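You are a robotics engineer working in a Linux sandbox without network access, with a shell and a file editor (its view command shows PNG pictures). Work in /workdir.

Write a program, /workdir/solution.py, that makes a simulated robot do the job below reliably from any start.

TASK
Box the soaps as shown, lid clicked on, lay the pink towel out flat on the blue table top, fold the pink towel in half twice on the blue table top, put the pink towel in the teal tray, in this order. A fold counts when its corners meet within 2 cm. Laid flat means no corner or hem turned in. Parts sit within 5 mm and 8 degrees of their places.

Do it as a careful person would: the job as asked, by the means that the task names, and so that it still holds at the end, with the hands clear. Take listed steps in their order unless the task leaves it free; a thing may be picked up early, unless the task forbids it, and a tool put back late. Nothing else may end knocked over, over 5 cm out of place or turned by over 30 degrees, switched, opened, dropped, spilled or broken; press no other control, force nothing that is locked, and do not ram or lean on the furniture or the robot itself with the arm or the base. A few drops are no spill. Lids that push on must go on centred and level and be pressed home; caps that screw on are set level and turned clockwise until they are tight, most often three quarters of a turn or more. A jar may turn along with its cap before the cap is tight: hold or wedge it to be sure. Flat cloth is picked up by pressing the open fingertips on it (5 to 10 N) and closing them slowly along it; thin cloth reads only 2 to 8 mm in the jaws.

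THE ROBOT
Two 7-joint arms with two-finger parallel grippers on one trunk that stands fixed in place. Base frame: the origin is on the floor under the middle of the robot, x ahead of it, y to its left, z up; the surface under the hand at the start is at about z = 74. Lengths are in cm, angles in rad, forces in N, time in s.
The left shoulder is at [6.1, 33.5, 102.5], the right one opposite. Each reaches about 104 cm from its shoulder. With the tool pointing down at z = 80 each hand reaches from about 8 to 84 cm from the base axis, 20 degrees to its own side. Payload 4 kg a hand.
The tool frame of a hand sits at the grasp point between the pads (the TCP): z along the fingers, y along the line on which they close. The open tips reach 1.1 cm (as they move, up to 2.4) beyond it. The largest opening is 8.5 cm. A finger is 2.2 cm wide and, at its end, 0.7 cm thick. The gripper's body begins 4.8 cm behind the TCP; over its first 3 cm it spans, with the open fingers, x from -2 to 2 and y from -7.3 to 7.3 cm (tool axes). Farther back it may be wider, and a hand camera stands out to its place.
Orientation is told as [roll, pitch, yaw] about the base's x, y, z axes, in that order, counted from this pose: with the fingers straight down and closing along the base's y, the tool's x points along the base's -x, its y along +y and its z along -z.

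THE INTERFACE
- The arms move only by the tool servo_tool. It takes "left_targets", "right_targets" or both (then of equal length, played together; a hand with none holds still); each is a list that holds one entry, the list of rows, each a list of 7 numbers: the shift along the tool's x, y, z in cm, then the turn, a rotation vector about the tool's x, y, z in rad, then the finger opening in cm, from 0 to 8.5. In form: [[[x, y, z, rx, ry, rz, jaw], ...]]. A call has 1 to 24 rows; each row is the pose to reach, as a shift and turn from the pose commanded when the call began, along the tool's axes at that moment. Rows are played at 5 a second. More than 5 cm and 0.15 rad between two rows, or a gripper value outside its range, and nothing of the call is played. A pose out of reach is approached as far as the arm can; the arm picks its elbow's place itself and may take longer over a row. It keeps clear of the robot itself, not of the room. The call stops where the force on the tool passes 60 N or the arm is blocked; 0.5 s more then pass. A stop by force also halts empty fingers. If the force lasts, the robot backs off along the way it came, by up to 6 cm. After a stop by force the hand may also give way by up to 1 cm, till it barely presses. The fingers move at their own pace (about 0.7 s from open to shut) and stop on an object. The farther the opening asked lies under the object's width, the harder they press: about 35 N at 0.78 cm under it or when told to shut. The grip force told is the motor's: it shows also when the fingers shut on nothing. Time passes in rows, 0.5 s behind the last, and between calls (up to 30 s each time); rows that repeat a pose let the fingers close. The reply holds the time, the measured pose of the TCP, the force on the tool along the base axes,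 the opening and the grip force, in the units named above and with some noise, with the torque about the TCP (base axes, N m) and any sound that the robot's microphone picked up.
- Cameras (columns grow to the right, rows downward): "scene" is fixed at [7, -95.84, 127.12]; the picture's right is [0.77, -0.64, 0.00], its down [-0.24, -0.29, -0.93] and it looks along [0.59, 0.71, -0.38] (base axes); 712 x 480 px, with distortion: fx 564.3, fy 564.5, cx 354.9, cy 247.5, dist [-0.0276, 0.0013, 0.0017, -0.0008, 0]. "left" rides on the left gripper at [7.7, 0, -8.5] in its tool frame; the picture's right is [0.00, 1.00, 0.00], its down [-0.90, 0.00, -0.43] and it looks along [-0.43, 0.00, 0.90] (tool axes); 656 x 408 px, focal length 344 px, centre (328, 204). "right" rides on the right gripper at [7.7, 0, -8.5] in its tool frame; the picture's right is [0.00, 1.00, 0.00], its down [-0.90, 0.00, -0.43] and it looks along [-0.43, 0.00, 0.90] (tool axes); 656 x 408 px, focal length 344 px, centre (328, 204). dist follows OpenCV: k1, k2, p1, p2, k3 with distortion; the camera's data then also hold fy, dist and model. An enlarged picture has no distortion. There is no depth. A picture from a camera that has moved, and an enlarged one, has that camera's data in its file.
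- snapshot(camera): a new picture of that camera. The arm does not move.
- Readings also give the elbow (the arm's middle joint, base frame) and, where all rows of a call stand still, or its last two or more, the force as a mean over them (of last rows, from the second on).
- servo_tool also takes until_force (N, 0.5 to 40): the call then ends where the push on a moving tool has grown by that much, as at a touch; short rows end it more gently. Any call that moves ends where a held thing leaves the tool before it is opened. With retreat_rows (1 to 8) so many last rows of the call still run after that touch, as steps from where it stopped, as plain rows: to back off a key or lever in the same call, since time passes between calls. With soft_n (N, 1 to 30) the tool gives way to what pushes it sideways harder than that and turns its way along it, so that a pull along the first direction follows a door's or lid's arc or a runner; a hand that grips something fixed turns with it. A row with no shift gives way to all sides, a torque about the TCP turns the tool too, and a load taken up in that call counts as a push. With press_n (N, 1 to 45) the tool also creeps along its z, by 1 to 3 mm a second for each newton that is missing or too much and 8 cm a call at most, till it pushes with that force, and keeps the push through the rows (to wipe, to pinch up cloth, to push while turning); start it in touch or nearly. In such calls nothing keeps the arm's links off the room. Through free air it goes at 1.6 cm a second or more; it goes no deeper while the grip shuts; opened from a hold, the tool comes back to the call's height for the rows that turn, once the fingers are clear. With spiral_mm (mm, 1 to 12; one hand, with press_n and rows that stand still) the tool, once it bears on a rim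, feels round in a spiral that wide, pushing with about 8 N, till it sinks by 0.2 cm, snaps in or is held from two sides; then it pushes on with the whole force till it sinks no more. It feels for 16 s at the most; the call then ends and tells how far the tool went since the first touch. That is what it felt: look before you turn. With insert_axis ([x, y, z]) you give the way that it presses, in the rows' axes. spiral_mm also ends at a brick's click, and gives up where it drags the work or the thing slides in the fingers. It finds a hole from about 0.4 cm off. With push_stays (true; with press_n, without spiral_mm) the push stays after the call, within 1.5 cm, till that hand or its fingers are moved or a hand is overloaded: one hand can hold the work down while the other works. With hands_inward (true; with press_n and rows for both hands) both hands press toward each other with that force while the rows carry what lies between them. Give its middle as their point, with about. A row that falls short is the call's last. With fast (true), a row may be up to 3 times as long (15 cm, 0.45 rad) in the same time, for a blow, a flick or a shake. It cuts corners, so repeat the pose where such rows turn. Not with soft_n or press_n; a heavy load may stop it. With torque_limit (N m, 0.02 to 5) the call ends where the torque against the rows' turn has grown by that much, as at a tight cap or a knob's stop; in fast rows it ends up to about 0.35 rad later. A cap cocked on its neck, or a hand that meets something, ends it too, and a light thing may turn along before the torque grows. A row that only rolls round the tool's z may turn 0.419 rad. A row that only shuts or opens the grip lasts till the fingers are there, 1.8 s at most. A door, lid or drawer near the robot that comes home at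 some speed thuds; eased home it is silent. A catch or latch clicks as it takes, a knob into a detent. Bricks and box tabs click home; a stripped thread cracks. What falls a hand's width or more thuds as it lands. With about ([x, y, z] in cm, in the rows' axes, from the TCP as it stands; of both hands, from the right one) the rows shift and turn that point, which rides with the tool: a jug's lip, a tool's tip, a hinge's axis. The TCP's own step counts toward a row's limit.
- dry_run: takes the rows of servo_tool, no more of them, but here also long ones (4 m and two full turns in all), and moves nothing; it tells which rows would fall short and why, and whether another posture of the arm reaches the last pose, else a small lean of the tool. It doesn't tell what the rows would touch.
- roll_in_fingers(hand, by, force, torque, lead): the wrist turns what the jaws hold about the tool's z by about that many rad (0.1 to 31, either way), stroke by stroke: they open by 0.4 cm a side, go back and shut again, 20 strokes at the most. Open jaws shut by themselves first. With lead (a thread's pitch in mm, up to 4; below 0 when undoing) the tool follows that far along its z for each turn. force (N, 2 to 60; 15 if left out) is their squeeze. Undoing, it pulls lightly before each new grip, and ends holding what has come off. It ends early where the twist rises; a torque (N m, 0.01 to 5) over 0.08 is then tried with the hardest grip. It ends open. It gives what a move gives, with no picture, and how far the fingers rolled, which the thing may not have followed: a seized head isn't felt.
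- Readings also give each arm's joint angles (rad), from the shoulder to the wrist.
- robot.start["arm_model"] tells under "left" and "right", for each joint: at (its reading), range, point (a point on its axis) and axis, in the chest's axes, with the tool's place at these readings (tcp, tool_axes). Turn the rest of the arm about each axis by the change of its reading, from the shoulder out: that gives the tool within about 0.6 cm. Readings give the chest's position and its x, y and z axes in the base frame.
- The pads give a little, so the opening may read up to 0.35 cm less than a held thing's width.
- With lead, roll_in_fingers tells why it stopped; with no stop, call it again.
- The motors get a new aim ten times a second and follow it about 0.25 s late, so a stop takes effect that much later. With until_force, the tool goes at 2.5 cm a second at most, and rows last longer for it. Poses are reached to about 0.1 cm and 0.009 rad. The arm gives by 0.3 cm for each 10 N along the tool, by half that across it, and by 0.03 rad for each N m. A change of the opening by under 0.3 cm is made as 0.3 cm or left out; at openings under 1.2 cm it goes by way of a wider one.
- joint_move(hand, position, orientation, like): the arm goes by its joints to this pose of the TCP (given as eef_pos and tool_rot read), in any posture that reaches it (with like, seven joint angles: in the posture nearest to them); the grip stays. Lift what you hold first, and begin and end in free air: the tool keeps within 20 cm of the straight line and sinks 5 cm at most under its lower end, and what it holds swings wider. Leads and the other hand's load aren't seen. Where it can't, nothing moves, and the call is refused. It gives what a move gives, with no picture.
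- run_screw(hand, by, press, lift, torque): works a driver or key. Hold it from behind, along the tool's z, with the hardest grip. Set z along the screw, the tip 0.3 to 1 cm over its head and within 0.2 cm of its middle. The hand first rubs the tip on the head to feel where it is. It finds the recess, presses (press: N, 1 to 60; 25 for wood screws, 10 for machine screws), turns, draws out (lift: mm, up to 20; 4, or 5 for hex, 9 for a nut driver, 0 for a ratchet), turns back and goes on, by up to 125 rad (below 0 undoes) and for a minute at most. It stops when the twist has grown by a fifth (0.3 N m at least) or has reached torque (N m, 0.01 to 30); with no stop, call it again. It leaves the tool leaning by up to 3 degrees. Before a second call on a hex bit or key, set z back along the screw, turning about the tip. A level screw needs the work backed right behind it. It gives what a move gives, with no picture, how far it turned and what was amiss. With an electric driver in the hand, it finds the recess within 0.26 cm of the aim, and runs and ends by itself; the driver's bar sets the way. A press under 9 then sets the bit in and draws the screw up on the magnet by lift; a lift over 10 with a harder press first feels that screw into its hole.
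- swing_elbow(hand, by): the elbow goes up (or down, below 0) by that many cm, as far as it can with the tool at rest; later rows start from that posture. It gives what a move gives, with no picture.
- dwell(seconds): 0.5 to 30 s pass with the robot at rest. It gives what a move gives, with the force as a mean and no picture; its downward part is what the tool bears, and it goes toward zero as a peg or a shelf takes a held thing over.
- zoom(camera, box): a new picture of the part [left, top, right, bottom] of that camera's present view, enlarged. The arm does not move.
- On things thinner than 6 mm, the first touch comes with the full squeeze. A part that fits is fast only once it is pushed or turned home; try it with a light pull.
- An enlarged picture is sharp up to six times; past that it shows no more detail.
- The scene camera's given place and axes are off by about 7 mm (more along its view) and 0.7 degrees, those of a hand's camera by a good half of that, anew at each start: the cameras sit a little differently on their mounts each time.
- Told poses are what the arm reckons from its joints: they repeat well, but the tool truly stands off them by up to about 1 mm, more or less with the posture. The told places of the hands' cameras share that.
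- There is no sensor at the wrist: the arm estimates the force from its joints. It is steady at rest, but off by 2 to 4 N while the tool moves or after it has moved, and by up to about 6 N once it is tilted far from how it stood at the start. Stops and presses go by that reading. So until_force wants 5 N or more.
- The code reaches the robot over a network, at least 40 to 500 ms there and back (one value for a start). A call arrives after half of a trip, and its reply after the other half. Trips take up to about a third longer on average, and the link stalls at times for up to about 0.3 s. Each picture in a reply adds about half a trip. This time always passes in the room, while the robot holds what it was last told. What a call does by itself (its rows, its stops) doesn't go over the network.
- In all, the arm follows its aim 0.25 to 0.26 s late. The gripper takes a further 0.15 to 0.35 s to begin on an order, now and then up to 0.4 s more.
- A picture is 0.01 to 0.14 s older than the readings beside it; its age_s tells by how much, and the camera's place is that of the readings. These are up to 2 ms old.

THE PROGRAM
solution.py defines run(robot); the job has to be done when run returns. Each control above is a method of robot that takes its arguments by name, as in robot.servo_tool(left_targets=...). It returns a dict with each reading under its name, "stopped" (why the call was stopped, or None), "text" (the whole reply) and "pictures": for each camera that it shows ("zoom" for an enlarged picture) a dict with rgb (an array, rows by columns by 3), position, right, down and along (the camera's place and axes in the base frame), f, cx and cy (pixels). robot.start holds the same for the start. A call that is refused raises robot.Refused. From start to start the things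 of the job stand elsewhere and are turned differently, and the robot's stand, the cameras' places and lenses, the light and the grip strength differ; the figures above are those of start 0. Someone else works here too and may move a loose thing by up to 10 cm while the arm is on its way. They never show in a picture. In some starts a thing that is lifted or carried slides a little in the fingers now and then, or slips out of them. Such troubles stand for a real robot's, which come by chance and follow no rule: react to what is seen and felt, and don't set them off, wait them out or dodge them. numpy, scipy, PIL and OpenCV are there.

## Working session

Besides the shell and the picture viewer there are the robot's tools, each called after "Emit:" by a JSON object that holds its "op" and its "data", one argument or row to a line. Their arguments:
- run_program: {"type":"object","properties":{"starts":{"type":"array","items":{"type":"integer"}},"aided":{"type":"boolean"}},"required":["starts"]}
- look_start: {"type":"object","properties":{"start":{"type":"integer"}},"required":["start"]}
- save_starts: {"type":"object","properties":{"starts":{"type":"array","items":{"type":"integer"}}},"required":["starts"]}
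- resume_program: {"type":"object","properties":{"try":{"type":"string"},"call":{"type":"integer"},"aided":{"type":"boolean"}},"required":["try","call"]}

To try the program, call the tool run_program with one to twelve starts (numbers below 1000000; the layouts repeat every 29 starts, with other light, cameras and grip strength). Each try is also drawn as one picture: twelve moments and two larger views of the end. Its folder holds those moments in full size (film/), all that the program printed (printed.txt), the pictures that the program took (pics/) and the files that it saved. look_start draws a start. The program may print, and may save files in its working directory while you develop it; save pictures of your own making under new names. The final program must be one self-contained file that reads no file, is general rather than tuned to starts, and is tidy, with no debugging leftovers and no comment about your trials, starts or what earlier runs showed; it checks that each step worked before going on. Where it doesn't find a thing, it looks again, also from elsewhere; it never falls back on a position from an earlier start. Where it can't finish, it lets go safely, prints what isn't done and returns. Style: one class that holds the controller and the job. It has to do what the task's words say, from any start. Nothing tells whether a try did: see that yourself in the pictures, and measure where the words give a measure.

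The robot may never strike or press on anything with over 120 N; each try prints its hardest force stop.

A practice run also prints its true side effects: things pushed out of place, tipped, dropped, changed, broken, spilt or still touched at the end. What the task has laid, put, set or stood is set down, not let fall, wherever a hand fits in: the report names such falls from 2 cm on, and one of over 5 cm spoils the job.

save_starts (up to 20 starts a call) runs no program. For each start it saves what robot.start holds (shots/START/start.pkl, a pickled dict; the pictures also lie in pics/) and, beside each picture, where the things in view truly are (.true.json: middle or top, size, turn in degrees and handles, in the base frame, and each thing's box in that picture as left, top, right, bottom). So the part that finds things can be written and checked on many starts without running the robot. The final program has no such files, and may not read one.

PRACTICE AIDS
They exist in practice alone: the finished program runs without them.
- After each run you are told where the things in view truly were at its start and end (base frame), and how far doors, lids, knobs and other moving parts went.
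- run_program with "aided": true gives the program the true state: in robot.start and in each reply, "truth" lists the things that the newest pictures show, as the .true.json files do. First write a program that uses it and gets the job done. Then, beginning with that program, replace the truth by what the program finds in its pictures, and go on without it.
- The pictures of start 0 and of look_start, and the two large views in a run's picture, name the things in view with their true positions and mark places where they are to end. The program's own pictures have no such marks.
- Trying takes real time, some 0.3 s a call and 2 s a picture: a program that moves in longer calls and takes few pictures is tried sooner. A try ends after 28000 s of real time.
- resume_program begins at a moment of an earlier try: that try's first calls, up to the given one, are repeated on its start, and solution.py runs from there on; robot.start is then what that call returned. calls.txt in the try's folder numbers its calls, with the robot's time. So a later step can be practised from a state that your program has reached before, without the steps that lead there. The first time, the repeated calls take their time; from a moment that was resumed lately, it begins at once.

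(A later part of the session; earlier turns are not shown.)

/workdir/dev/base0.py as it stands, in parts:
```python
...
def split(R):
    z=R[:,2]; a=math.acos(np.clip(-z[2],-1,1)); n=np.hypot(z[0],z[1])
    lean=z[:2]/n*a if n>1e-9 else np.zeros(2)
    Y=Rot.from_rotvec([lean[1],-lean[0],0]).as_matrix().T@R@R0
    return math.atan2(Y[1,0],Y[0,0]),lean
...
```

Emit:
{"op": "run_program", "data": {
  "starts": [16,17,18,19,20,21,22,23,24,25,26,27]
}}

```text
start 16: the program ran to its end; ended at 509 s after 286 calls; force stops 0; side effects: none; picture: runs/064_start16/film.png
truly, at the start (base frame, cm): soap dish middle [64.3, 22.6, 75.1], turned -92.0 degrees; drain grid middle [54.5, 32.8, 75.4], turned -108.0 degrees; green soap middle [44.6, 27.3, 75.2], turned 56.0 degrees; green soap middle [60.8, 45.8, 75.2], turned 175.0 degrees; soap dish lid middle [77.7, 32.3, 75.4], turned 102.0 degrees; pink towel middle [59.9, 9.4, 76.1], its own corners [[69.5, 10.8, 74.3], [61.6, -0.2, 74.3], [59.8, -5.0, 76.4], [58.6, 22.4, 74.8]], 31% lying open; blue table top top [74.2, 2.0, 74.0], turned -90.0 degrees; towel tray top [62.5, -32.5, 74.4], turned -107.0 degrees
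truly, at the end (base frame, cm): soap dish middle [64.1, 22.9, 75.1], turned -92.0 degrees; drain grid middle [64.2, 22.8, 75.8], turned -92.0 degrees; green soap middle [64.4, 26.0, 76.1], turned -91.0 degrees; green soap middle [66.5, 38.6, 75.2], turned -92.0 degrees; soap dish lid middle [77.7, 32.3, 75.4], turned 102.0 degrees; pink towel middle [60.1, 9.3, 76.0], its own corners [[69.4, 9.3, 74.3], [61.6, -0.2, 74.3], [59.8, -5.0, 76.4], [58.2, 22.8, 74.6]], 31% lying open; blue table top top [74.2, 2.0, 74.0], turned -90.0 degrees; towel tray top [62.5, -32.5, 74.4], turned -107.0 degrees; teal tray middle [62.5, -32.5, 75.7], turned -107.0 degrees
Stopped: the soap does not sit in its place
Not done: box the soaps; lay the towel out flat; fold the towel in half twice; put the towel in the tray

start 17: the program ran to its end; ended at 1008 s after 415 calls; force stops 0; side effects: none; picture: runs/064_start17/film.png
truly, at the start (base frame, cm): soap dish middle [54.3, 44.6, 75.1], turned -117.0 degrees; drain grid middle [46.6, 27.8, 75.4], turned -20.0 degrees; green soap middle [39.4, 40.9, 75.2], turned -82.0 degrees; green soap middle [41.7, 49.5, 75.2], turned 171.0 degrees; soap dish lid middle [67.1, 44.8, 75.4], turned 111.0 degrees; pink towel middle [55.5, 3.1, 76.0], its own corners [[65.1, 6.0, 74.7], [60.0, -6.1, 74.3], [61.2, -9.7, 74.3], [49.3, 14.9, 75.0]], 32% lying open; blue table top top [69.2, 7.0, 74.0], turned -90.0 degrees; towel tray top [56.0, -29.7, 74.4], turned -74.0 degrees
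truly, at the end (base frame, cm): soap dish middle [54.1, 44.4, 75.1], turned -117.0 degrees; soap dish lid middle [54.1, 44.4, 76.6], turned -117.0 degrees; pink towel middle [55.9, -29.5, 75.8], its own corners [[45.9, -25.0, 75.3], [46.0, -25.1, 75.9], [46.4, -24.6, 77.3], [46.0, -24.5, 74.7]], 25% lying open; blue table top top [69.2, 7.0, 74.0], turned -90.0 degrees; towel tray top [56.0, -29.7, 74.4], turned -74.0 degrees; teal tray middle [56.0, -29.7, 75.7], turned -74.0 degrees; orange tub middle [46.2, -75.5, 76.0], turned -90.0 degrees

start 18: the program ran to its end; ended at 1939 s after 916 calls; force stops 0; side effects: none; picture: runs/064_start18/film.png
truly, at the start (base frame, cm): soap dish middle [58.3, 27.0, 75.1], turned 89.0 degrees; drain grid middle [50.1, 35.4, 75.4], turned -102.0 degrees; green soap middle [64.3, 40.9, 75.2], turned -117.0 degrees; green soap middle [44.8, 11.4, 75.2], turned 83.0 degrees; soap dish lid middle [84.7, 23.1, 75.4], turned 121.0 degrees; pink towel middle [58.0, -0.1, 76.0], its own corners [[67.6, -0.1, 74.3], [58.4, -10.3, 74.3], [57.5, -14.2, 76.6], [58.7, 12.0, 74.9]], 30% lying open; blue table top top [69.2, -3.0, 74.0], turned -90.0 degrees; towel tray top [54.1, -30.9, 74.4], turned -90.0 degrees; teal tray middle [54.1, -30.9, 75.7], turned -90.0 degrees; leaflet middle [81.7, -8.7, 87.3], turned -85.0 degrees
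truly, at the end (base frame, cm): soap dish middle [51.2, 35.8, 75.1], turned 180.0 degrees; soap dish lid middle [51.2, 35.8, 76.6], turned -180.0 degrees; pink towel middle [53.4, -31.5, 76.0], its own corners [[47.4, -23.3, 76.8], [45.0, -23.8, 74.9], [46.7, -23.6, 75.2], [45.9, -23.7, 75.6]], 27% lying open; blue table top top [69.2, -3.0, 74.0], turned -90.0 degrees; towel tray top [54.1, -31.0, 74.4], turned -90.0 degrees; teal tray middle [54.1, -31.0, 75.7], turned -90.0 degrees

start 19: the program ran to its end; ended at 656 s after 310 calls; force stops 0; side effects: none; picture: runs/064_start19/film.png
truly, at the start (base frame, cm): soap dish middle [70.7, 47.1, 75.1], turned -70.0 degrees; drain grid middle [54.0, 25.3, 75.4], turned 90.0 degrees; green soap middle [46.9, 41.2, 75.2], turned -32.0 degrees; green soap middle [40.4, 31.0, 75.2], turned 6.0 degrees; soap dish lid middle [72.0, 28.2, 75.4], turned 115.0 degrees; pink towel middle [59.9, -0.9, 76.1], its own corners [[67.7, 5.2, 74.3], [65.2, -8.8, 74.3], [67.9, -13.0, 74.7], [54.3, 8.4, 76.3]], 29% lying open; blue table top top [69.2, 2.0, 74.0], turned -90.0 degrees; towel tray top [55.1, -28.9, 74.4], turned -98.0 degrees; teal tray middle [55.1, -28.9, 75.7], turned -98.0 degrees
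truly, at the end (base frame, cm): soap dish middle [70.8, 47.1, 75.1], turned -69.0 degrees; soap dish lid middle [70.8, 47.1, 76.6], turned 111.0 degrees; pink towel middle [54.6, -28.7, 75.6], its own corners [[47.3, -20.2, 76.0], [47.3, -20.1, 75.4], [47.5, -20.3, 74.7], [48.1, -20.5, 76.5]], 26% lying open; towel tray top [55.1, -28.9, 74.4], turned -98.0 degrees; teal tray middle [55.1, -28.9, 75.7], turned -98.0 degrees

start 20: the program ran to its end; ended at 700 s after 297 calls; force stops 0; side effects: none; picture: runs/064_start20/film.png
truly, at the start (base frame, cm): soap dish middle [61.4, 28.5, 75.1], turned 92.0 degrees; drain grid middle [70.0, 45.9, 75.4], turned -21.0 degrees; green soap middle [52.3, 26.8, 75.2], turned 110.0 degrees; green soap middle [44.0, 28.3, 75.2], turned 101.0 degrees; soap dish lid middle [71.3, 28.5, 75.4], turned 105.0 degrees; pink towel middle [62.0, -0.8, 76.0], its own corners [[69.8, 4.8, 74.3], [67.1, -8.9, 74.3], [69.0, -13.5, 76.0], [55.3, 9.4, 74.8]], 29% lying open; blue table top top [74.2, 2.0, 74.0], turned -90.0 degrees; towel tray top [62.4, -31.5, 74.4], turned -61.0 degrees; teal tray middle [62.4, -31.5, 75.7], turned -61.0 degrees
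truly, at the end (base frame, cm): soap dish middle [56.4, 38.5, 75.1], turned -180.0 degrees; soap dish lid middle [56.4, 38.5, 76.6], turned -180.0 degrees; pink towel middle [62.0, -31.8, 75.6], its own corners [[50.9, -29.8, 75.9], [51.1, -29.4, 75.3], [51.6, -29.7, 74.7], [51.8, -28.9, 76.4]], 26% lying open; blue table top top [74.2, 2.0, 74.0], turned -90.0 degrees; towel tray top [62.1, -31.7, 74.4], turned -61.0 degrees; teal tray middle [62.1, -31.7, 75.7], turned -61.0 degrees

start 21: the program ran to its end; ended at 871 s after 429 calls; force stops 0; side effects: none; picture: runs/064_start21/film.png
truly, at the start (base frame, cm): soap dish middle [59.1, 18.7, 75.1], turned -81.0 degrees; drain grid middle [44.6, 22.2, 75.4], turned -101.0 degrees; green soap middle [47.7, 35.1, 75.2], turned -14.0 degrees; green soap middle [48.7, 9.9, 75.2], turned 92.0 degrees; soap dish lid middle [74.4, 11.5, 75.4], turned 105.0 degrees; pink towel middle [60.8, -7.9, 76.0], its own corners [[70.0, -4.1, 74.3], [65.3, -16.7, 74.3], [64.8, -22.3, 74.3], [57.3, 4.1, 75.1]], 31% lying open; blue table top top [69.2, -8.0, 74.0], turned -90.0 degrees; towel tray top [49.5, -45.1, 74.4], turned -92.0 degrees; leaflet middle [86.0, -21.9, 87.3], turned -99.0 degrees; teal tray middle [49.5, -45.1, 75.7], turned -92.0 degrees
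truly, at the end (base frame, cm): soap dish middle [51.2, 35.6, 75.1], turned 0.0 degrees; soap dish lid middle [51.2, 35.6, 76.6], turned 180.0 degrees; pink towel middle [48.4, -44.7, 75.6], its own corners [[41.8, -36.2, 76.8], [40.6, -36.5, 74.8], [40.8, -36.2, 75.4], [40.6, -36.2, 76.0]], 27% lying open; blue table top top [69.2, -8.0, 74.0], turned -90.0 degrees; towel tray top [49.5, -45.1, 74.4], turned -92.0 degrees; teal tray middle [49.5, -45.1, 75.7], turned -92.0 degrees

start 22: the program ran to its end; ended at 1405 s after 667 calls; force stops 0; side effects: none; picture: runs/064_start22/film.png
truly, at the start (base frame, cm): soap dish middle [64.5, 34.4, 75.1], turned -61.0 degrees; drain grid middle [50.3, 32.2, 75.4], turned -85.0 degrees; green soap middle [49.6, 44.1, 75.2], turned -47.0 degrees; green soap middle [48.4, 17.3, 75.2], turned 71.0 degrees; soap dish lid middle [92.6, 29.6, 75.4], turned 131.0 degrees; pink towel middle [64.7, 0.5, 76.0], its own corners [[74.5, 1.2, 74.6], [65.5, -9.4, 74.3], [62.3, -14.0, 75.8], [66.4, 12.8, 74.7]], 30% lying open; blue table top top [74.2, 2.0, 74.0], turned -90.0 degrees; towel tray top [58.1, -33.3, 74.4], turned -84.0 degrees; teal tray middle [58.1, -33.3, 75.7], turned -84.0 degrees
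truly, at the end (base frame, cm): soap dish middle [56.4, 35.7, 75.1], turned 0.0 degrees; soap dish lid middle [56.4, 35.7, 76.6], turned -180.0 degrees; pink towel middle [57.3, -33.0, 75.8], its own corners [[49.8, -26.3, 77.0], [48.6, -26.5, 74.7], [48.8, -26.6, 75.3], [48.0, -26.3, 75.8]], 24% lying open; towel tray top [57.4, -33.3, 74.4], turned -83.0 degrees; teal tray middle [57.4, -33.3, 75.7], turned -83.0 degrees

start 23: the program ran to its end; ended at 527 s after 253 calls; force stops 0; side effects: none; picture: runs/064_start23/film.png
truly, at the start (base frame, cm): soap dish middle [60.2, 29.3, 75.1], turned -84.0 degrees; drain grid middle [46.4, 21.1, 75.4], turned 100.0 degrees; green soap middle [47.4, 1.3, 75.2], turned 101.0 degrees; green soap middle [57.8, 10.6, 75.2], turned -123.0 degrees; soap dish lid middle [77.2, 26.0, 75.4], turned 138.0 degrees; pink towel middle [63.6, -11.0, 76.0], its own corners [[73.2, -9.9, 74.3], [64.7, -20.9, 74.3], [65.2, -24.7, 76.3], [62.8, 1.4, 75.5]], 29% lying open; blue table top top [74.2, -8.0, 74.0], turned -90.0 degrees; towel tray top [59.4, -45.0, 74.4], turned -121.0 degrees
truly, at the end (base frame, cm): soap dish middle [56.4, 35.8, 75.1], turned 0.0 degrees; soap dish lid middle [56.4, 35.8, 76.6], turned -180.0 degrees; pink towel middle [59.0, -44.5, 75.6], its own corners [[57.0, -33.9, 76.7], [56.2, -34.1, 74.7], [55.8, -33.7, 75.2], [55.5, -33.2, 75.8]], 27% lying open; towel tray top [59.2, -44.8, 74.4], turned -121.0 degrees; teal tray middle [59.2, -44.8, 75.7], turned -121.0 degrees

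start 24: the program ran to its end; ended at 1551 s after 754 calls; force stops 0; side effects: none; picture: runs/064_start24/film.png
truly, at the start (base frame, cm): soap dish middle [66.7, 14.8, 75.1], turned -138.0 degrees; drain grid middle [51.0, 21.9, 75.4], turned -108.0 degrees; green soap middle [47.5, 40.3, 75.2], turned 6.0 degrees; green soap middle [48.0, 6.5, 75.2], turned -44.0 degrees; soap dish lid middle [87.3, 30.1, 75.4], turned 93.0 degrees; pink towel middle [66.1, -1.6, 76.1], its own corners [[75.6, -0.6, 74.3], [67.8, -11.4, 74.3], [66.3, -16.1, 75.8], [64.9, 11.2, 76.9]], 30% lying open; blue table top top [74.2, -3.0, 74.0], turned -90.0 degrees; towel tray top [54.8, -36.3, 74.4], turned -90.0 degrees; teal tray middle [54.8, -36.3, 75.7], turned -90.0 degrees
truly, at the end (base frame, cm): soap dish middle [56.2, 34.9, 75.1], turned -176.0 degrees; drain grid middle [56.1, 34.9, 75.8], turned -176.0 degrees; green soap middle [53.0, 34.8, 76.1], turned 4.0 degrees; green soap middle [59.2, 35.3, 76.1], turned 5.0 degrees; soap dish lid middle [54.8, 53.7, 75.4], turned 171.0 degrees; pink towel middle [54.4, -36.5, 75.7], its own corners [[46.2, -28.9, 75.8], [46.6, -28.7, 75.3], [46.7, -28.9, 74.7], [46.9, -28.3, 76.2]], 26% lying open; towel tray top [54.8, -36.3, 74.4], turned -90.0 degrees; teal tray middle [54.8, -36.3, 75.7], turned -90.0 degrees

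start 25: the program ran to its end; ended at 1346 s after 558 calls; force stops 0; side effects: none; picture: runs/064_start25/film.png
truly, at the start (base frame, cm): soap dish middle [61.0, 18.1, 75.1], turned -95.0 degrees; drain grid middle [49.3, 42.5, 75.4], turned 66.0 degrees; green soap middle [36.8, 27.3, 75.2], turned 92.0 degrees; green soap middle [37.7, 16.5, 75.2], turned -149.0 degrees; soap dish lid middle [70.6, 36.5, 75.4], turned 150.0 degrees; pink towel middle [52.4, 2.3, 76.0], its own corners [[61.4, 5.9, 74.3], [56.3, -6.6, 74.3], [55.8, -12.2, 75.9], [49.0, 14.3, 74.8]], 31% lying open; blue table top top [64.2, 2.0, 74.0], turned -90.0 degrees; towel tray top [48.4, -30.8, 74.4], turned -92.0 degrees; teal tray middle [48.4, -30.8, 75.7], turned -92.0 degrees; leaflet middle [80.3, -9.8, 87.3], turned -88.0 degrees
truly, at the end (base frame, cm): soap dish middle [46.3, 36.0, 75.1], turned 0.0 degrees; soap dish lid middle [46.3, 36.0, 76.6], turned -179.0 degrees; pink towel middle [47.8, -30.1, 75.6], its own corners [[39.5, -22.7, 74.7], [40.7, -22.2, 77.2], [39.5, -22.3, 75.9], [39.3, -22.5, 75.3]], 27% lying open; blue table top top [64.2, 2.0, 74.0], turned -90.0 degrees; towel tray top [48.4, -30.8, 74.4], turned -92.0 degrees; teal tray middle [48.4, -30.8, 75.7], turned -92.0 degrees

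start 26: the program ran to its end; ended at 1163 s after 545 calls; force stops 0; side effects: none; picture: runs/064_start26/film.png
truly, at the start (base frame, cm): soap dish middle [67.2, 8.3, 75.1], turned 148.0 degrees; drain grid middle [57.0, 35.7, 75.4], turned 97.0 degrees; green soap middle [41.6, 19.9, 75.2], turned 61.0 degrees; green soap middle [39.4, 34.9, 75.2], turned -162.0 degrees; soap dish lid middle [68.3, 25.2, 75.4], turned -106.0 degrees; pink towel middle [57.4, -7.5, 76.0], its own corners [[66.9, -8.8, 74.3], [56.7, -17.5, 74.3], [53.7, -22.3, 74.3], [60.2, 5.1, 75.2]], 31% lying open; blue table top top [69.2, -8.0, 74.0], turned -90.0 degrees; towel tray top [54.8, -38.0, 74.4], turned -113.0 degrees; teal tray middle [54.8, -38.0, 75.7], turned -113.0 degrees; leaflet middle [89.4, -18.0, 87.3], turned -89.0 degrees
truly, at the end (base frame, cm): soap dish middle [51.3, 35.7, 75.1], turned -180.0 degrees; soap dish lid middle [51.3, 35.7, 76.6], turned 180.0 degrees; pink towel middle [54.8, -37.1, 75.7], its own corners [[49.2, -27.5, 75.8], [49.6, -27.2, 75.3], [50.0, -27.3, 74.7], [50.4, -27.6, 76.5]], 26% lying open; blue table top top [69.2, -8.0, 74.0], turned -90.0 degrees; towel tray top [54.7, -37.9, 74.4], turned -113.0 degrees; teal tray middle [54.7, -37.9, 75.7], turned -113.0 degrees

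start 27: the program ran to its end; ended at 484 s after 234 calls; force stops 0; side effects: none; picture: runs/064_start27/film.png
truly, at the start (base frame, cm): soap dish middle [61.1, 30.4, 75.1], turned 86.0 degrees; drain grid middle [54.2, 14.2, 75.4], turned -108.0 degrees; green soap middle [51.1, 34.5, 75.2], turned -60.0 degrees; green soap middle [46.3, 15.4, 75.2], turned 91.0 degrees; soap dish lid middle [68.9, 9.5, 75.4], turned 42.0 degrees; pink towel middle [57.6, -7.6, 76.0], its own corners [[67.2, -5.9, 74.3], [59.7, -17.2, 74.3], [58.5, -22.4, 76.0], [56.4, 5.0, 75.1]], 31% lying open; blue table top top [74.2, -8.0, 74.0], turned -90.0 degrees; towel tray top [58.1, -44.2, 74.4], turned -96.0 degrees
truly, at the end (base frame, cm): soap dish middle [56.5, 35.7, 75.1], turned 0.0 degrees; soap dish lid middle [56.5, 35.7, 76.6], turned 0.0 degrees; pink towel middle [57.6, -44.0, 75.6], its own corners [[51.2, -35.1, 76.6], [51.1, -35.4, 74.7], [51.2, -35.1, 75.3], [50.1, -34.9, 75.8]], 26% lying open; blue table top top [74.2, -8.0, 74.0], turned -90.0 degrees; towel tray top [57.8, -44.1, 74.4], turned -96.0 degrees; teal tray middle [57.8, -44.1, 75.7], turned -96.0 degrees
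```

View /workdir/runs/064_start16/film.png

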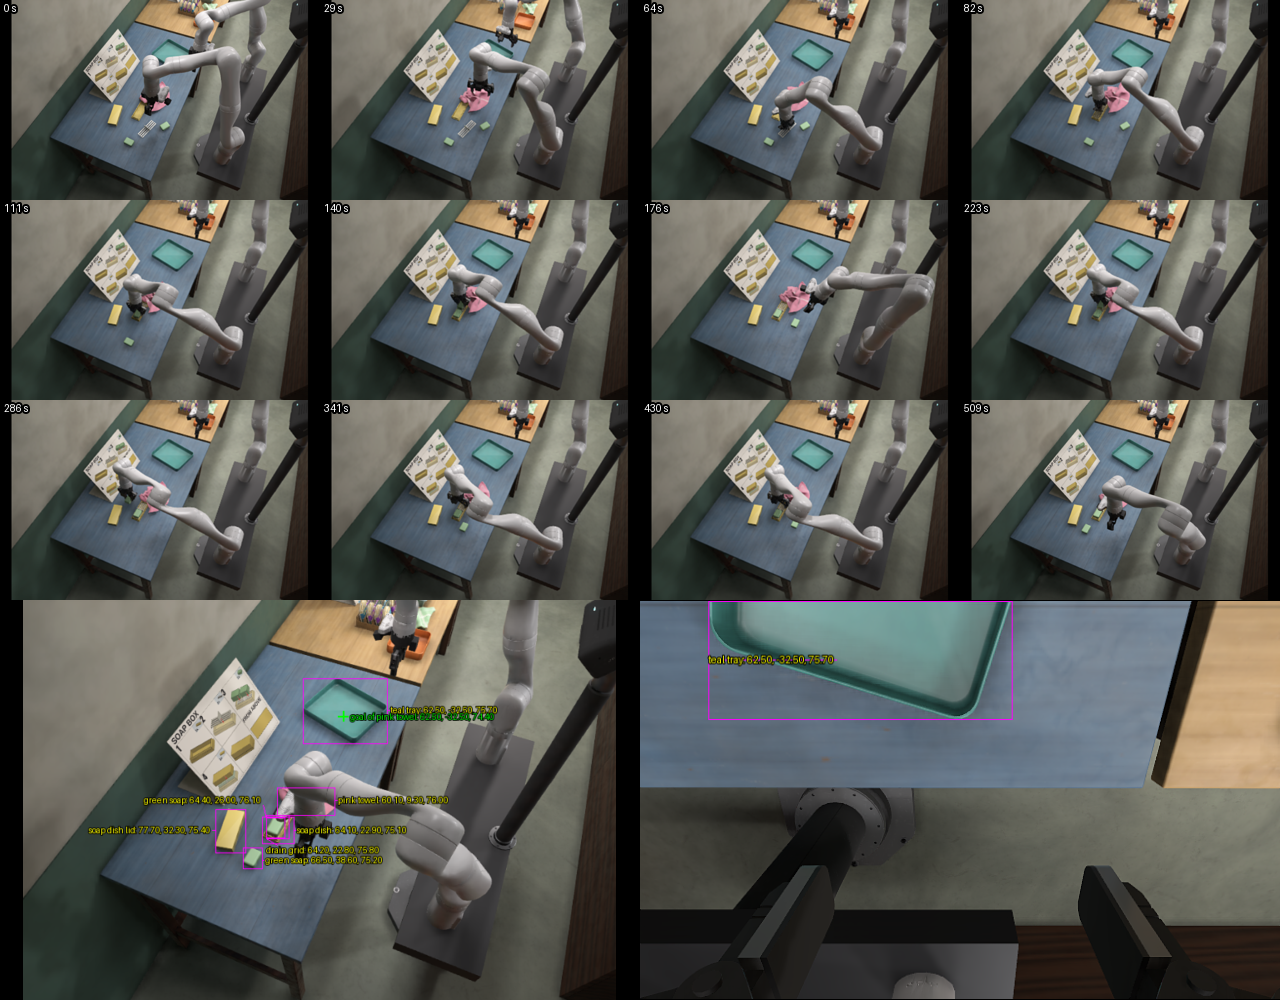

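View /workdir/runs/064_start24/film.png

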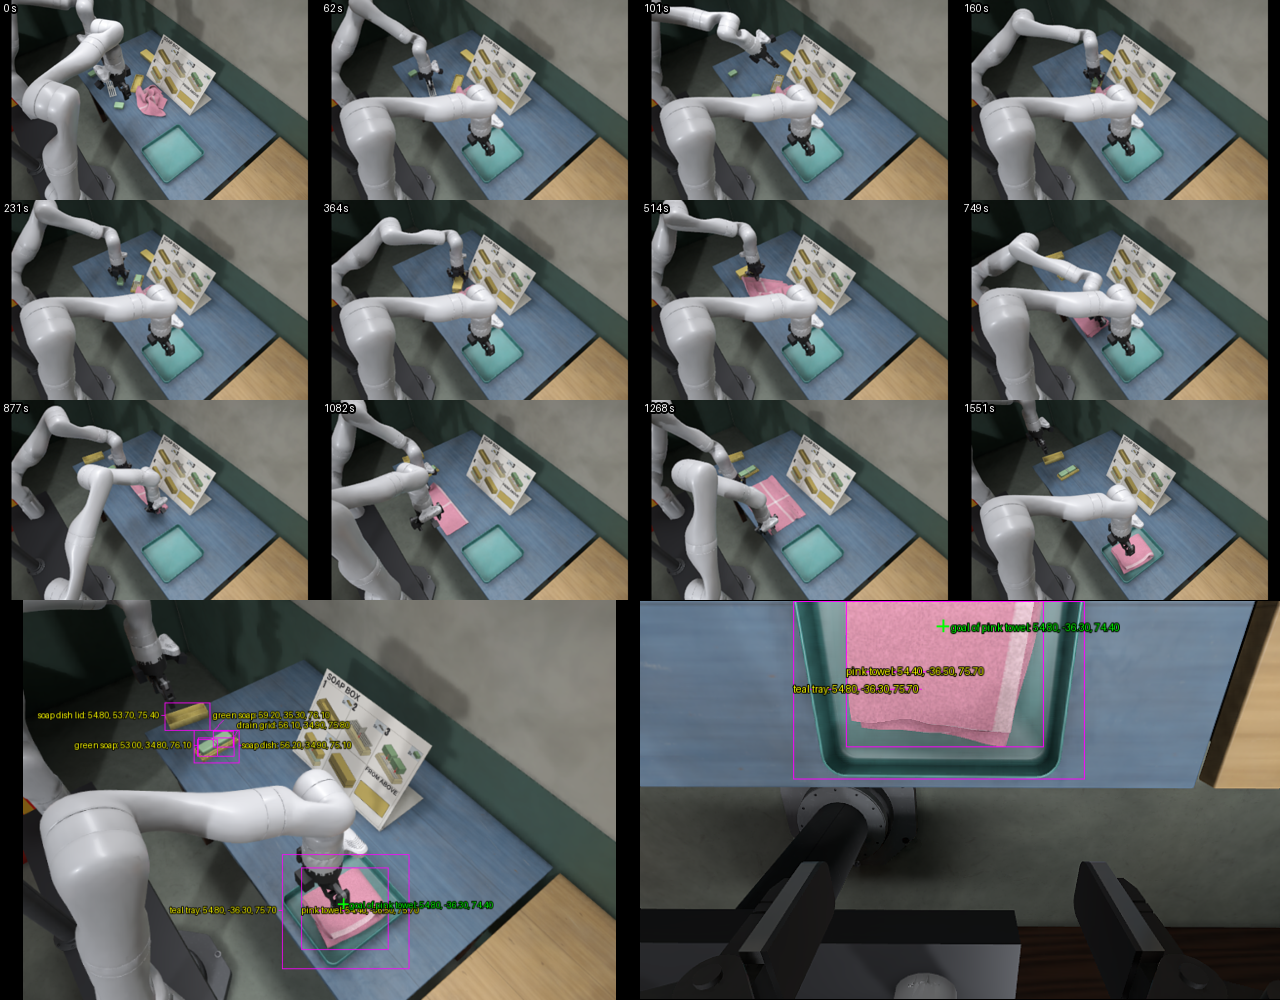

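```bash
cd /workdir; ls runs/064_start16 runs/064_start16/pics | head -120 | tr '\n' ' '; head -30 runs/064_start16/calls.txt | cut -c1-250; cat dev/util.py | head -30
```

```text
runs/064_start16: calls.txt film film.png pics printed.txt solution.py  runs/064_start16/pics: 000_left.json 000_left.png 000_right.json 000_right.png 000_scene.json 000_scene.png 006_left.json 006_left.png 007_right.json 007_right.png 010_left.json 010_left.png 011_right.json 011_right.png 015_left.json 015_left.png 016_right.json 016_right.png 019_left.json 019_left.png 020_right.json 020_right.png 024_left.json 024_left.png 027_left.json 027_left.png 032_left.json 032_left.png 038_left.json 038_left.png 049_left.json 049_left.png 051_left.json 051_left.png 056_left.json 056_left.png 060_left.json 060_left.png 067_left.json 067_left.png 070_left.json 070_left.png 075_left.json 075_left.png 078_left.json 078_left.png 084_left.json 084_left.png 090_left.json 090_left.png 092_left.json 092_left.png 098_left.json 098_left.png 100_left.json 100_left.png 105_left.json 105_left.png 114_left.json 114_left.png 116_left.json 116_left.png 118_left.json 118_left.png 121_left.json 121_left.png 123_left.json 123_left.png 127_left.json 127_left.png 131_left.json 131_left.png 133_left.json 133_left.png 140_left.json 140_left.png 142_left.json 142_left.png 148_left.json 148_left.png 150_left.json 150_left.png 156_left.json 156_left.png 158_left.json 158_left.png 162_left.json 162_left.png 170_left.json 170_left.png 172_left.json 172_left.png 174_left.json 174_left.png 177_left.json 177_left.png 179_left.json 179_left.png 183_left.json 183_left.png 187_left.json 187_left.png 193_left.json 193_left.png 198_left.json 198_left.png 204_left.json 204_left.png 208_left.json 208_left.png 216_left.json 1 8.1 s joint_move
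2 16.3 s joint_move
3 17.8 s servo_tool
4 18.0 s snapshot
5 18.5 s snapshot
6 22.5 s servo_tool
7 22.7 s snapshot
8 23.0 s snapshot
9 28.7 s servo_tool
10 29.6 s servo_tool
11 29.8 s snapshot
12 30.1 s snapshot
13 34.5 s servo_tool
14 34.6 s snapshot
15 35.0 s snapshot
16 50.2 s servo_tool
17 54.4 s servo_tool
18 54.5 s snapshot
19 57.4 s servo_tool
20 57.6 s snapshot
21 59.4 s servo_tool
22 61.6 s servo_tool
23 64.5 s servo_tool
24 64.6 s snapshot
25 66.1 s servo_tool
26 67.2 s servo_tool
27 68.8 s servo_tool
28 69.7 s servo_tool
29 69.9 s snapshot
30 71.6 s servo_tool
import json,cv2,numpy as np
def load(p):
    d=json.load(open(p.replace('.png','.json'))); d={k:(np.array(v) if isinstance(v,list) else v) for k,v in d.items()}
    d['rgb']=cv2.imread(p)[...,::-1].copy(); return d
def project(pic,P):
    d=np.array(P,float)-pic['position']; z=d@pic['along']
    return np.stack([pic['cx']+pic['f']*(d@pic['right'])/z,pic['cy']+pic['f']*(d@pic['down'])/z],-1)
def ortho(pic,x0,x1,y0,y1,z=74.6,s=10,marks=()):
    X,Y=np.meshgrid(np.arange(x1,x0,-1/s),np.arange(y1,y0,-1/s),indexing='ij')
    uv=project(pic,np.stack([X,Y,0*X+z],-1)).astype(np.float32)
    im=cv2.remap(pic['rgb'],uv[...,0],uv[...,1],cv2.INTER_LINEAR)[...,::-1].copy()
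    for x in range(int(x0)//5*5+5,int(x1),5): cv2.line(im,(0,int((x1-x)*s)),(8,int((x1-x)*s)),(0,255,255)); cv2.putText(im,str(x),(9,int((x1-x)*s)+4),0,.35,(0,255,255))
    for y in range(int(y0)//5*5+5,int(y1),5): cv2.line(im,(int((y1-y)*s),0),(int((y1-y)*s),8),(0,255,255)); cv2.putText(im,str(y),(int((y1-y)*s)-8,18),0,.35,(0,255,255))
    for m in marks: cv2.circle(im,(int((y1-m[1])*s),int((x1-m[0])*s)),3,(0,255,0),-1)
    return im
```

```bash
cd /workdir; cat > tmp/pm.py <<'E'
import sys,glob,cv2,numpy as np
D=glob.glob('/workdir/runs/'+sys.argv[1])[0]; a,b=int(sys.argv[2]),int(sys.argv[3]); cols=int(sys.argv[4]) if len(sys.argv)>4 else 5
F=[f for f in sorted(glob.glob(D+'/pics/*.png'),key=lambda f:int(f.split('/')[-1].split('_')[0])) if a<=int(f.split('/')[-1].split('_')[0])<=b and 'scene' not in f]
w=1800//cols; ims=[]
for f in F[:cols*7]:
    im=cv2.resize(cv2.imread(f),(w,w*408//656),interpolation=cv2.INTER_AREA); cv2.putText(im,f.split('/')[-1][:-4],(4,16),0,0.55,(0,255,255),2); ims.append(im)
while len(ims)%cols: ims.append(ims[0]*0)
cv2.imwrite('/workdir/tmp/m.png',np.vstack([np.hstack(ims[i:i+cols]) for i in range(0,len(ims),cols)]))
E
python3 tmp/pm.py 064_start16 6 160 5; cp tmp/m.png tmp/m1.png; python3 tmp/pm.py 064_start24 100 330 5; ls runs/064_start24/pics/*.png | xargs -n1 basename | tr '\n' ' '
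```

```text
000_left.png 000_right.png 000_scene.png 006_left.png 007_right.png 010_left.png 011_right.png 015_left.png 016_right.png 019_left.png 020_right.png 024_left.png 026_left.png 029_left.png 034_left.png 038_left.png 045_left.png 048_left.png 055_left.png 058_left.png 060_left.png 063_left.png 065_left.png 068_left.png 073_left.png 076_left.png 084_left.png 086_left.png 091_left.png 095_left.png 101_left.png 106_left.png 112_left.png 117_left.png 125_left.png 127_left.png 129_left.png 132_left.png 134_left.png 136_left.png 141_left.png 144_left.png 149_left.png 155_left.png 161_left.png 166_left.png 174_left.png 176_left.png 178_left.png 181_left.png 183_left.png 185_left.png 189_left.png 192_left.png 198_left.png 203_left.png 210_left.png 213_left.png 215_left.png 225_left.png 228_left.png 232_left.png 235_left.png 246_left.png 254_left.png 256_left.png 258_left.png 260_left.png 262_left.png 263_left.png 271_left.png 273_left.png 275_left.png 277_left.png 279_left.png 281_left.png 286_left.png 289_left.png 300_left.png 302_left.png 304_left.png 306_left.png 309_left.png 311_left.png 316_left.png 319_left.png 325_left.png 329_left.png 331_left.png 333_left.png 346_left.png 348_left.png 378_left.png 380_left.png 393_left.png 404_left.png 405_right.png 413_left.png 414_zoom.png 416_right.png 417_zoom.png 420_left.png 429_right.png 430_zoom.png 442_right.png 443_zoom.png 446_left.png 460_left.png 476_left.png 478_left.png 480_left.png 494_left.png 496_left.png 523_left.png 525_left.png 554_left.png 556_left.png 569_left.png 580_left.png 581_right.png 588_left.png 589_zoom.png 591_right.png 592_zoom.png 595_left.png 606_right.png 607_zoom.png 616_right.png 617_zoom.png 620_left.png 635_left.png 651_left.png 653_left.png 655_left.png 681_left.png 683_left.png 711_left.png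 713_left.png 727_left.png 737_left.png 738_right.png 746_left.png 747_zoom.png 750_right.png 751_zoom.png 754_left.png 763_right.png 764_zoom.png 773_right.png 774_zoom.png 777_left.png 779_right.png 792_left.png 803_right.png 811_right.png 813_right.png 814_zoom.png 
```

View /workdir/tmp/m1.png

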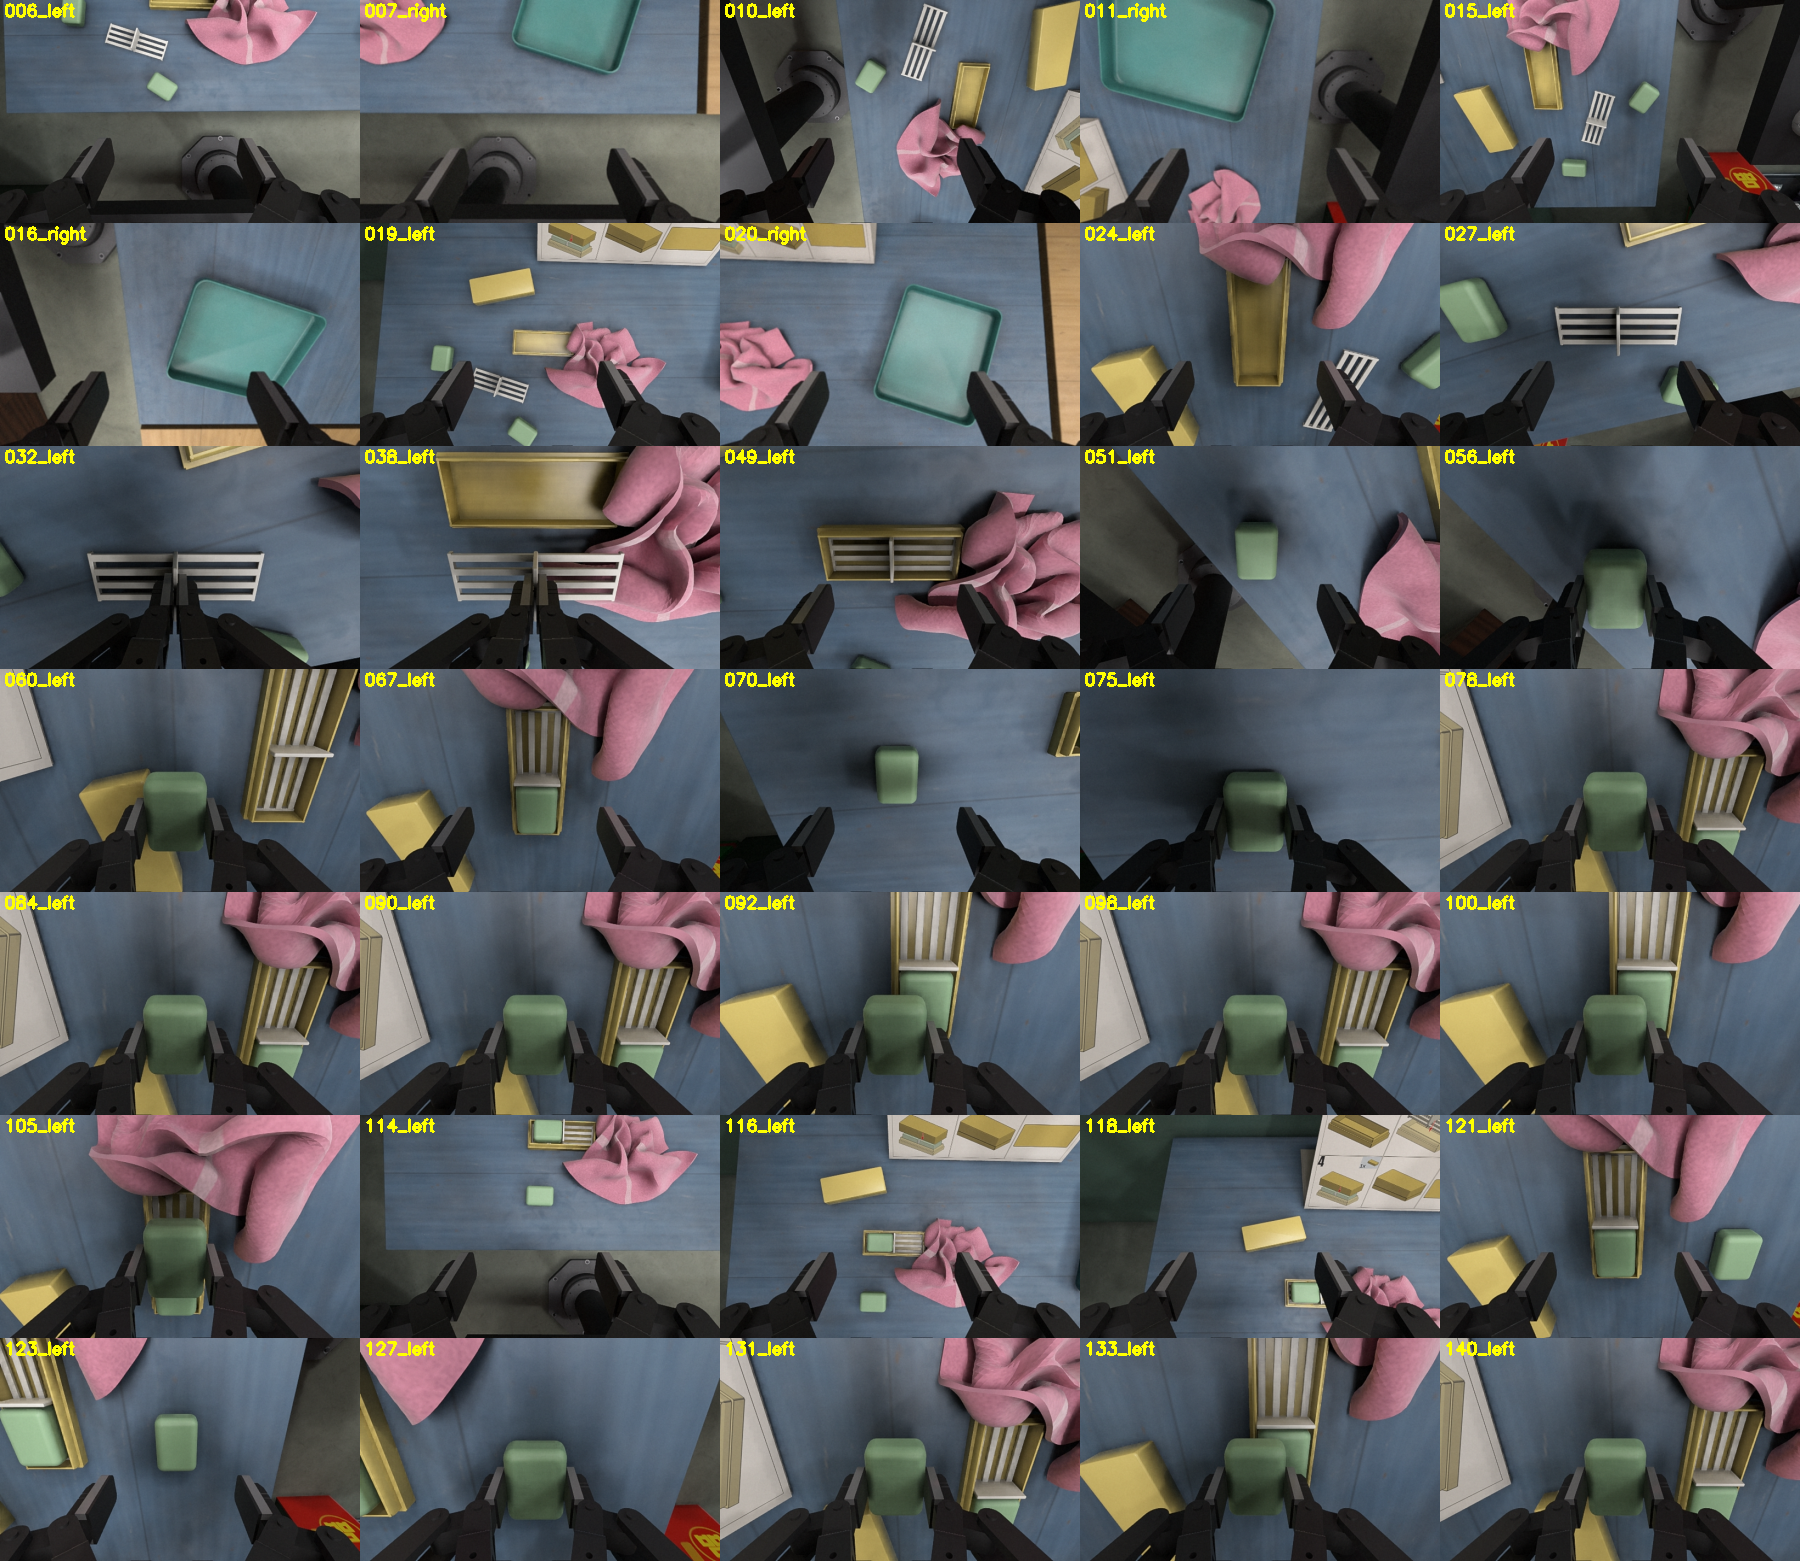

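View /workdir/tmp/m.png

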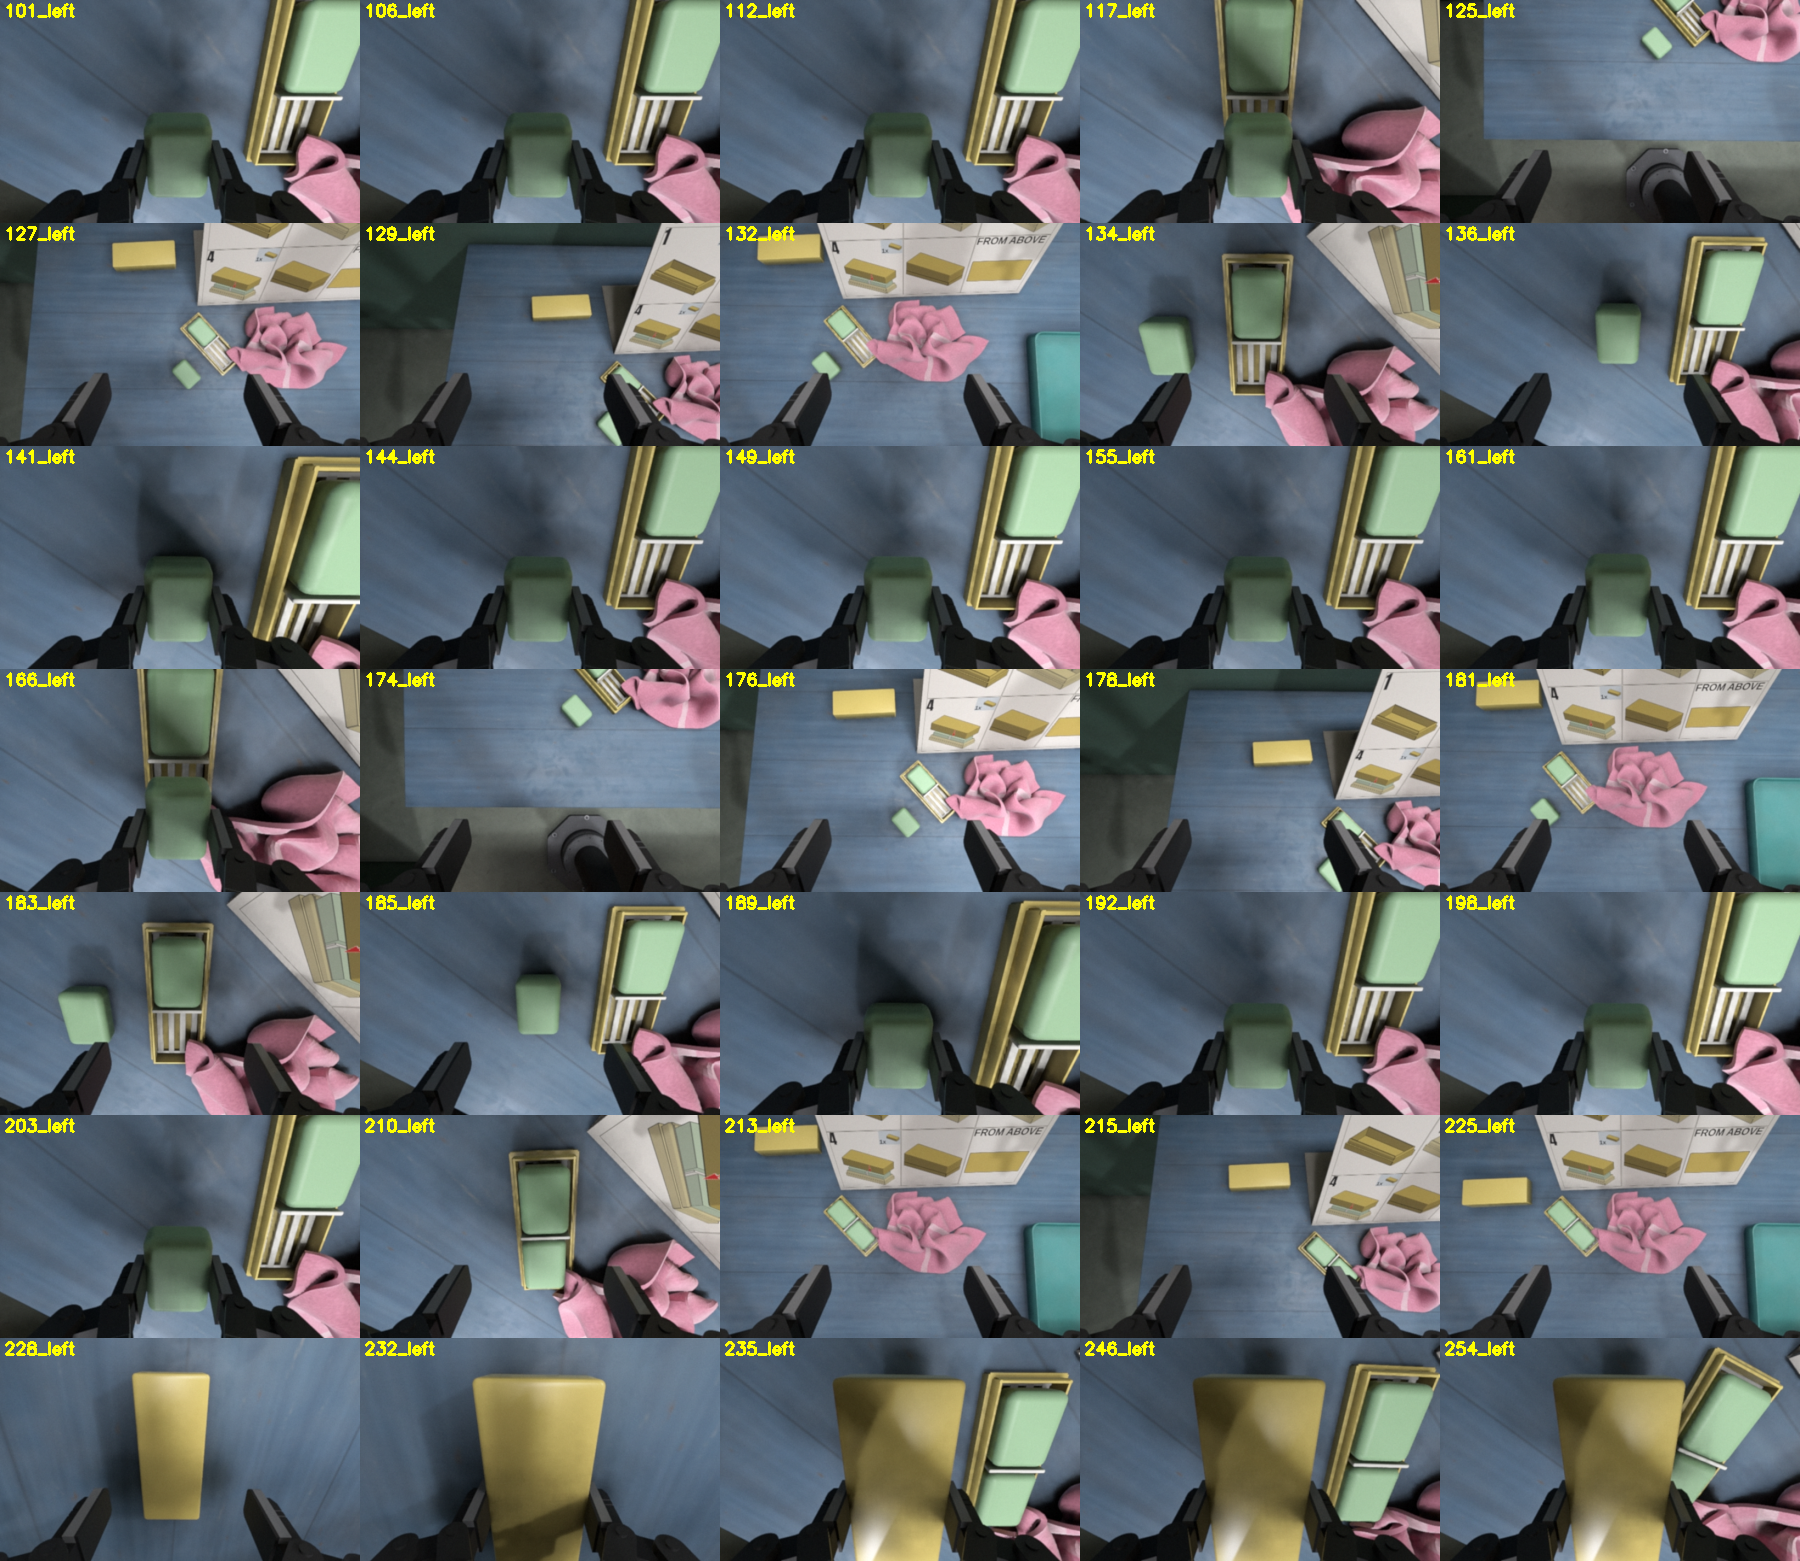

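```bash
cd /workdir; python3 tmp/pm.py 064_start24 254 560 6
```

```text
(no output)
```

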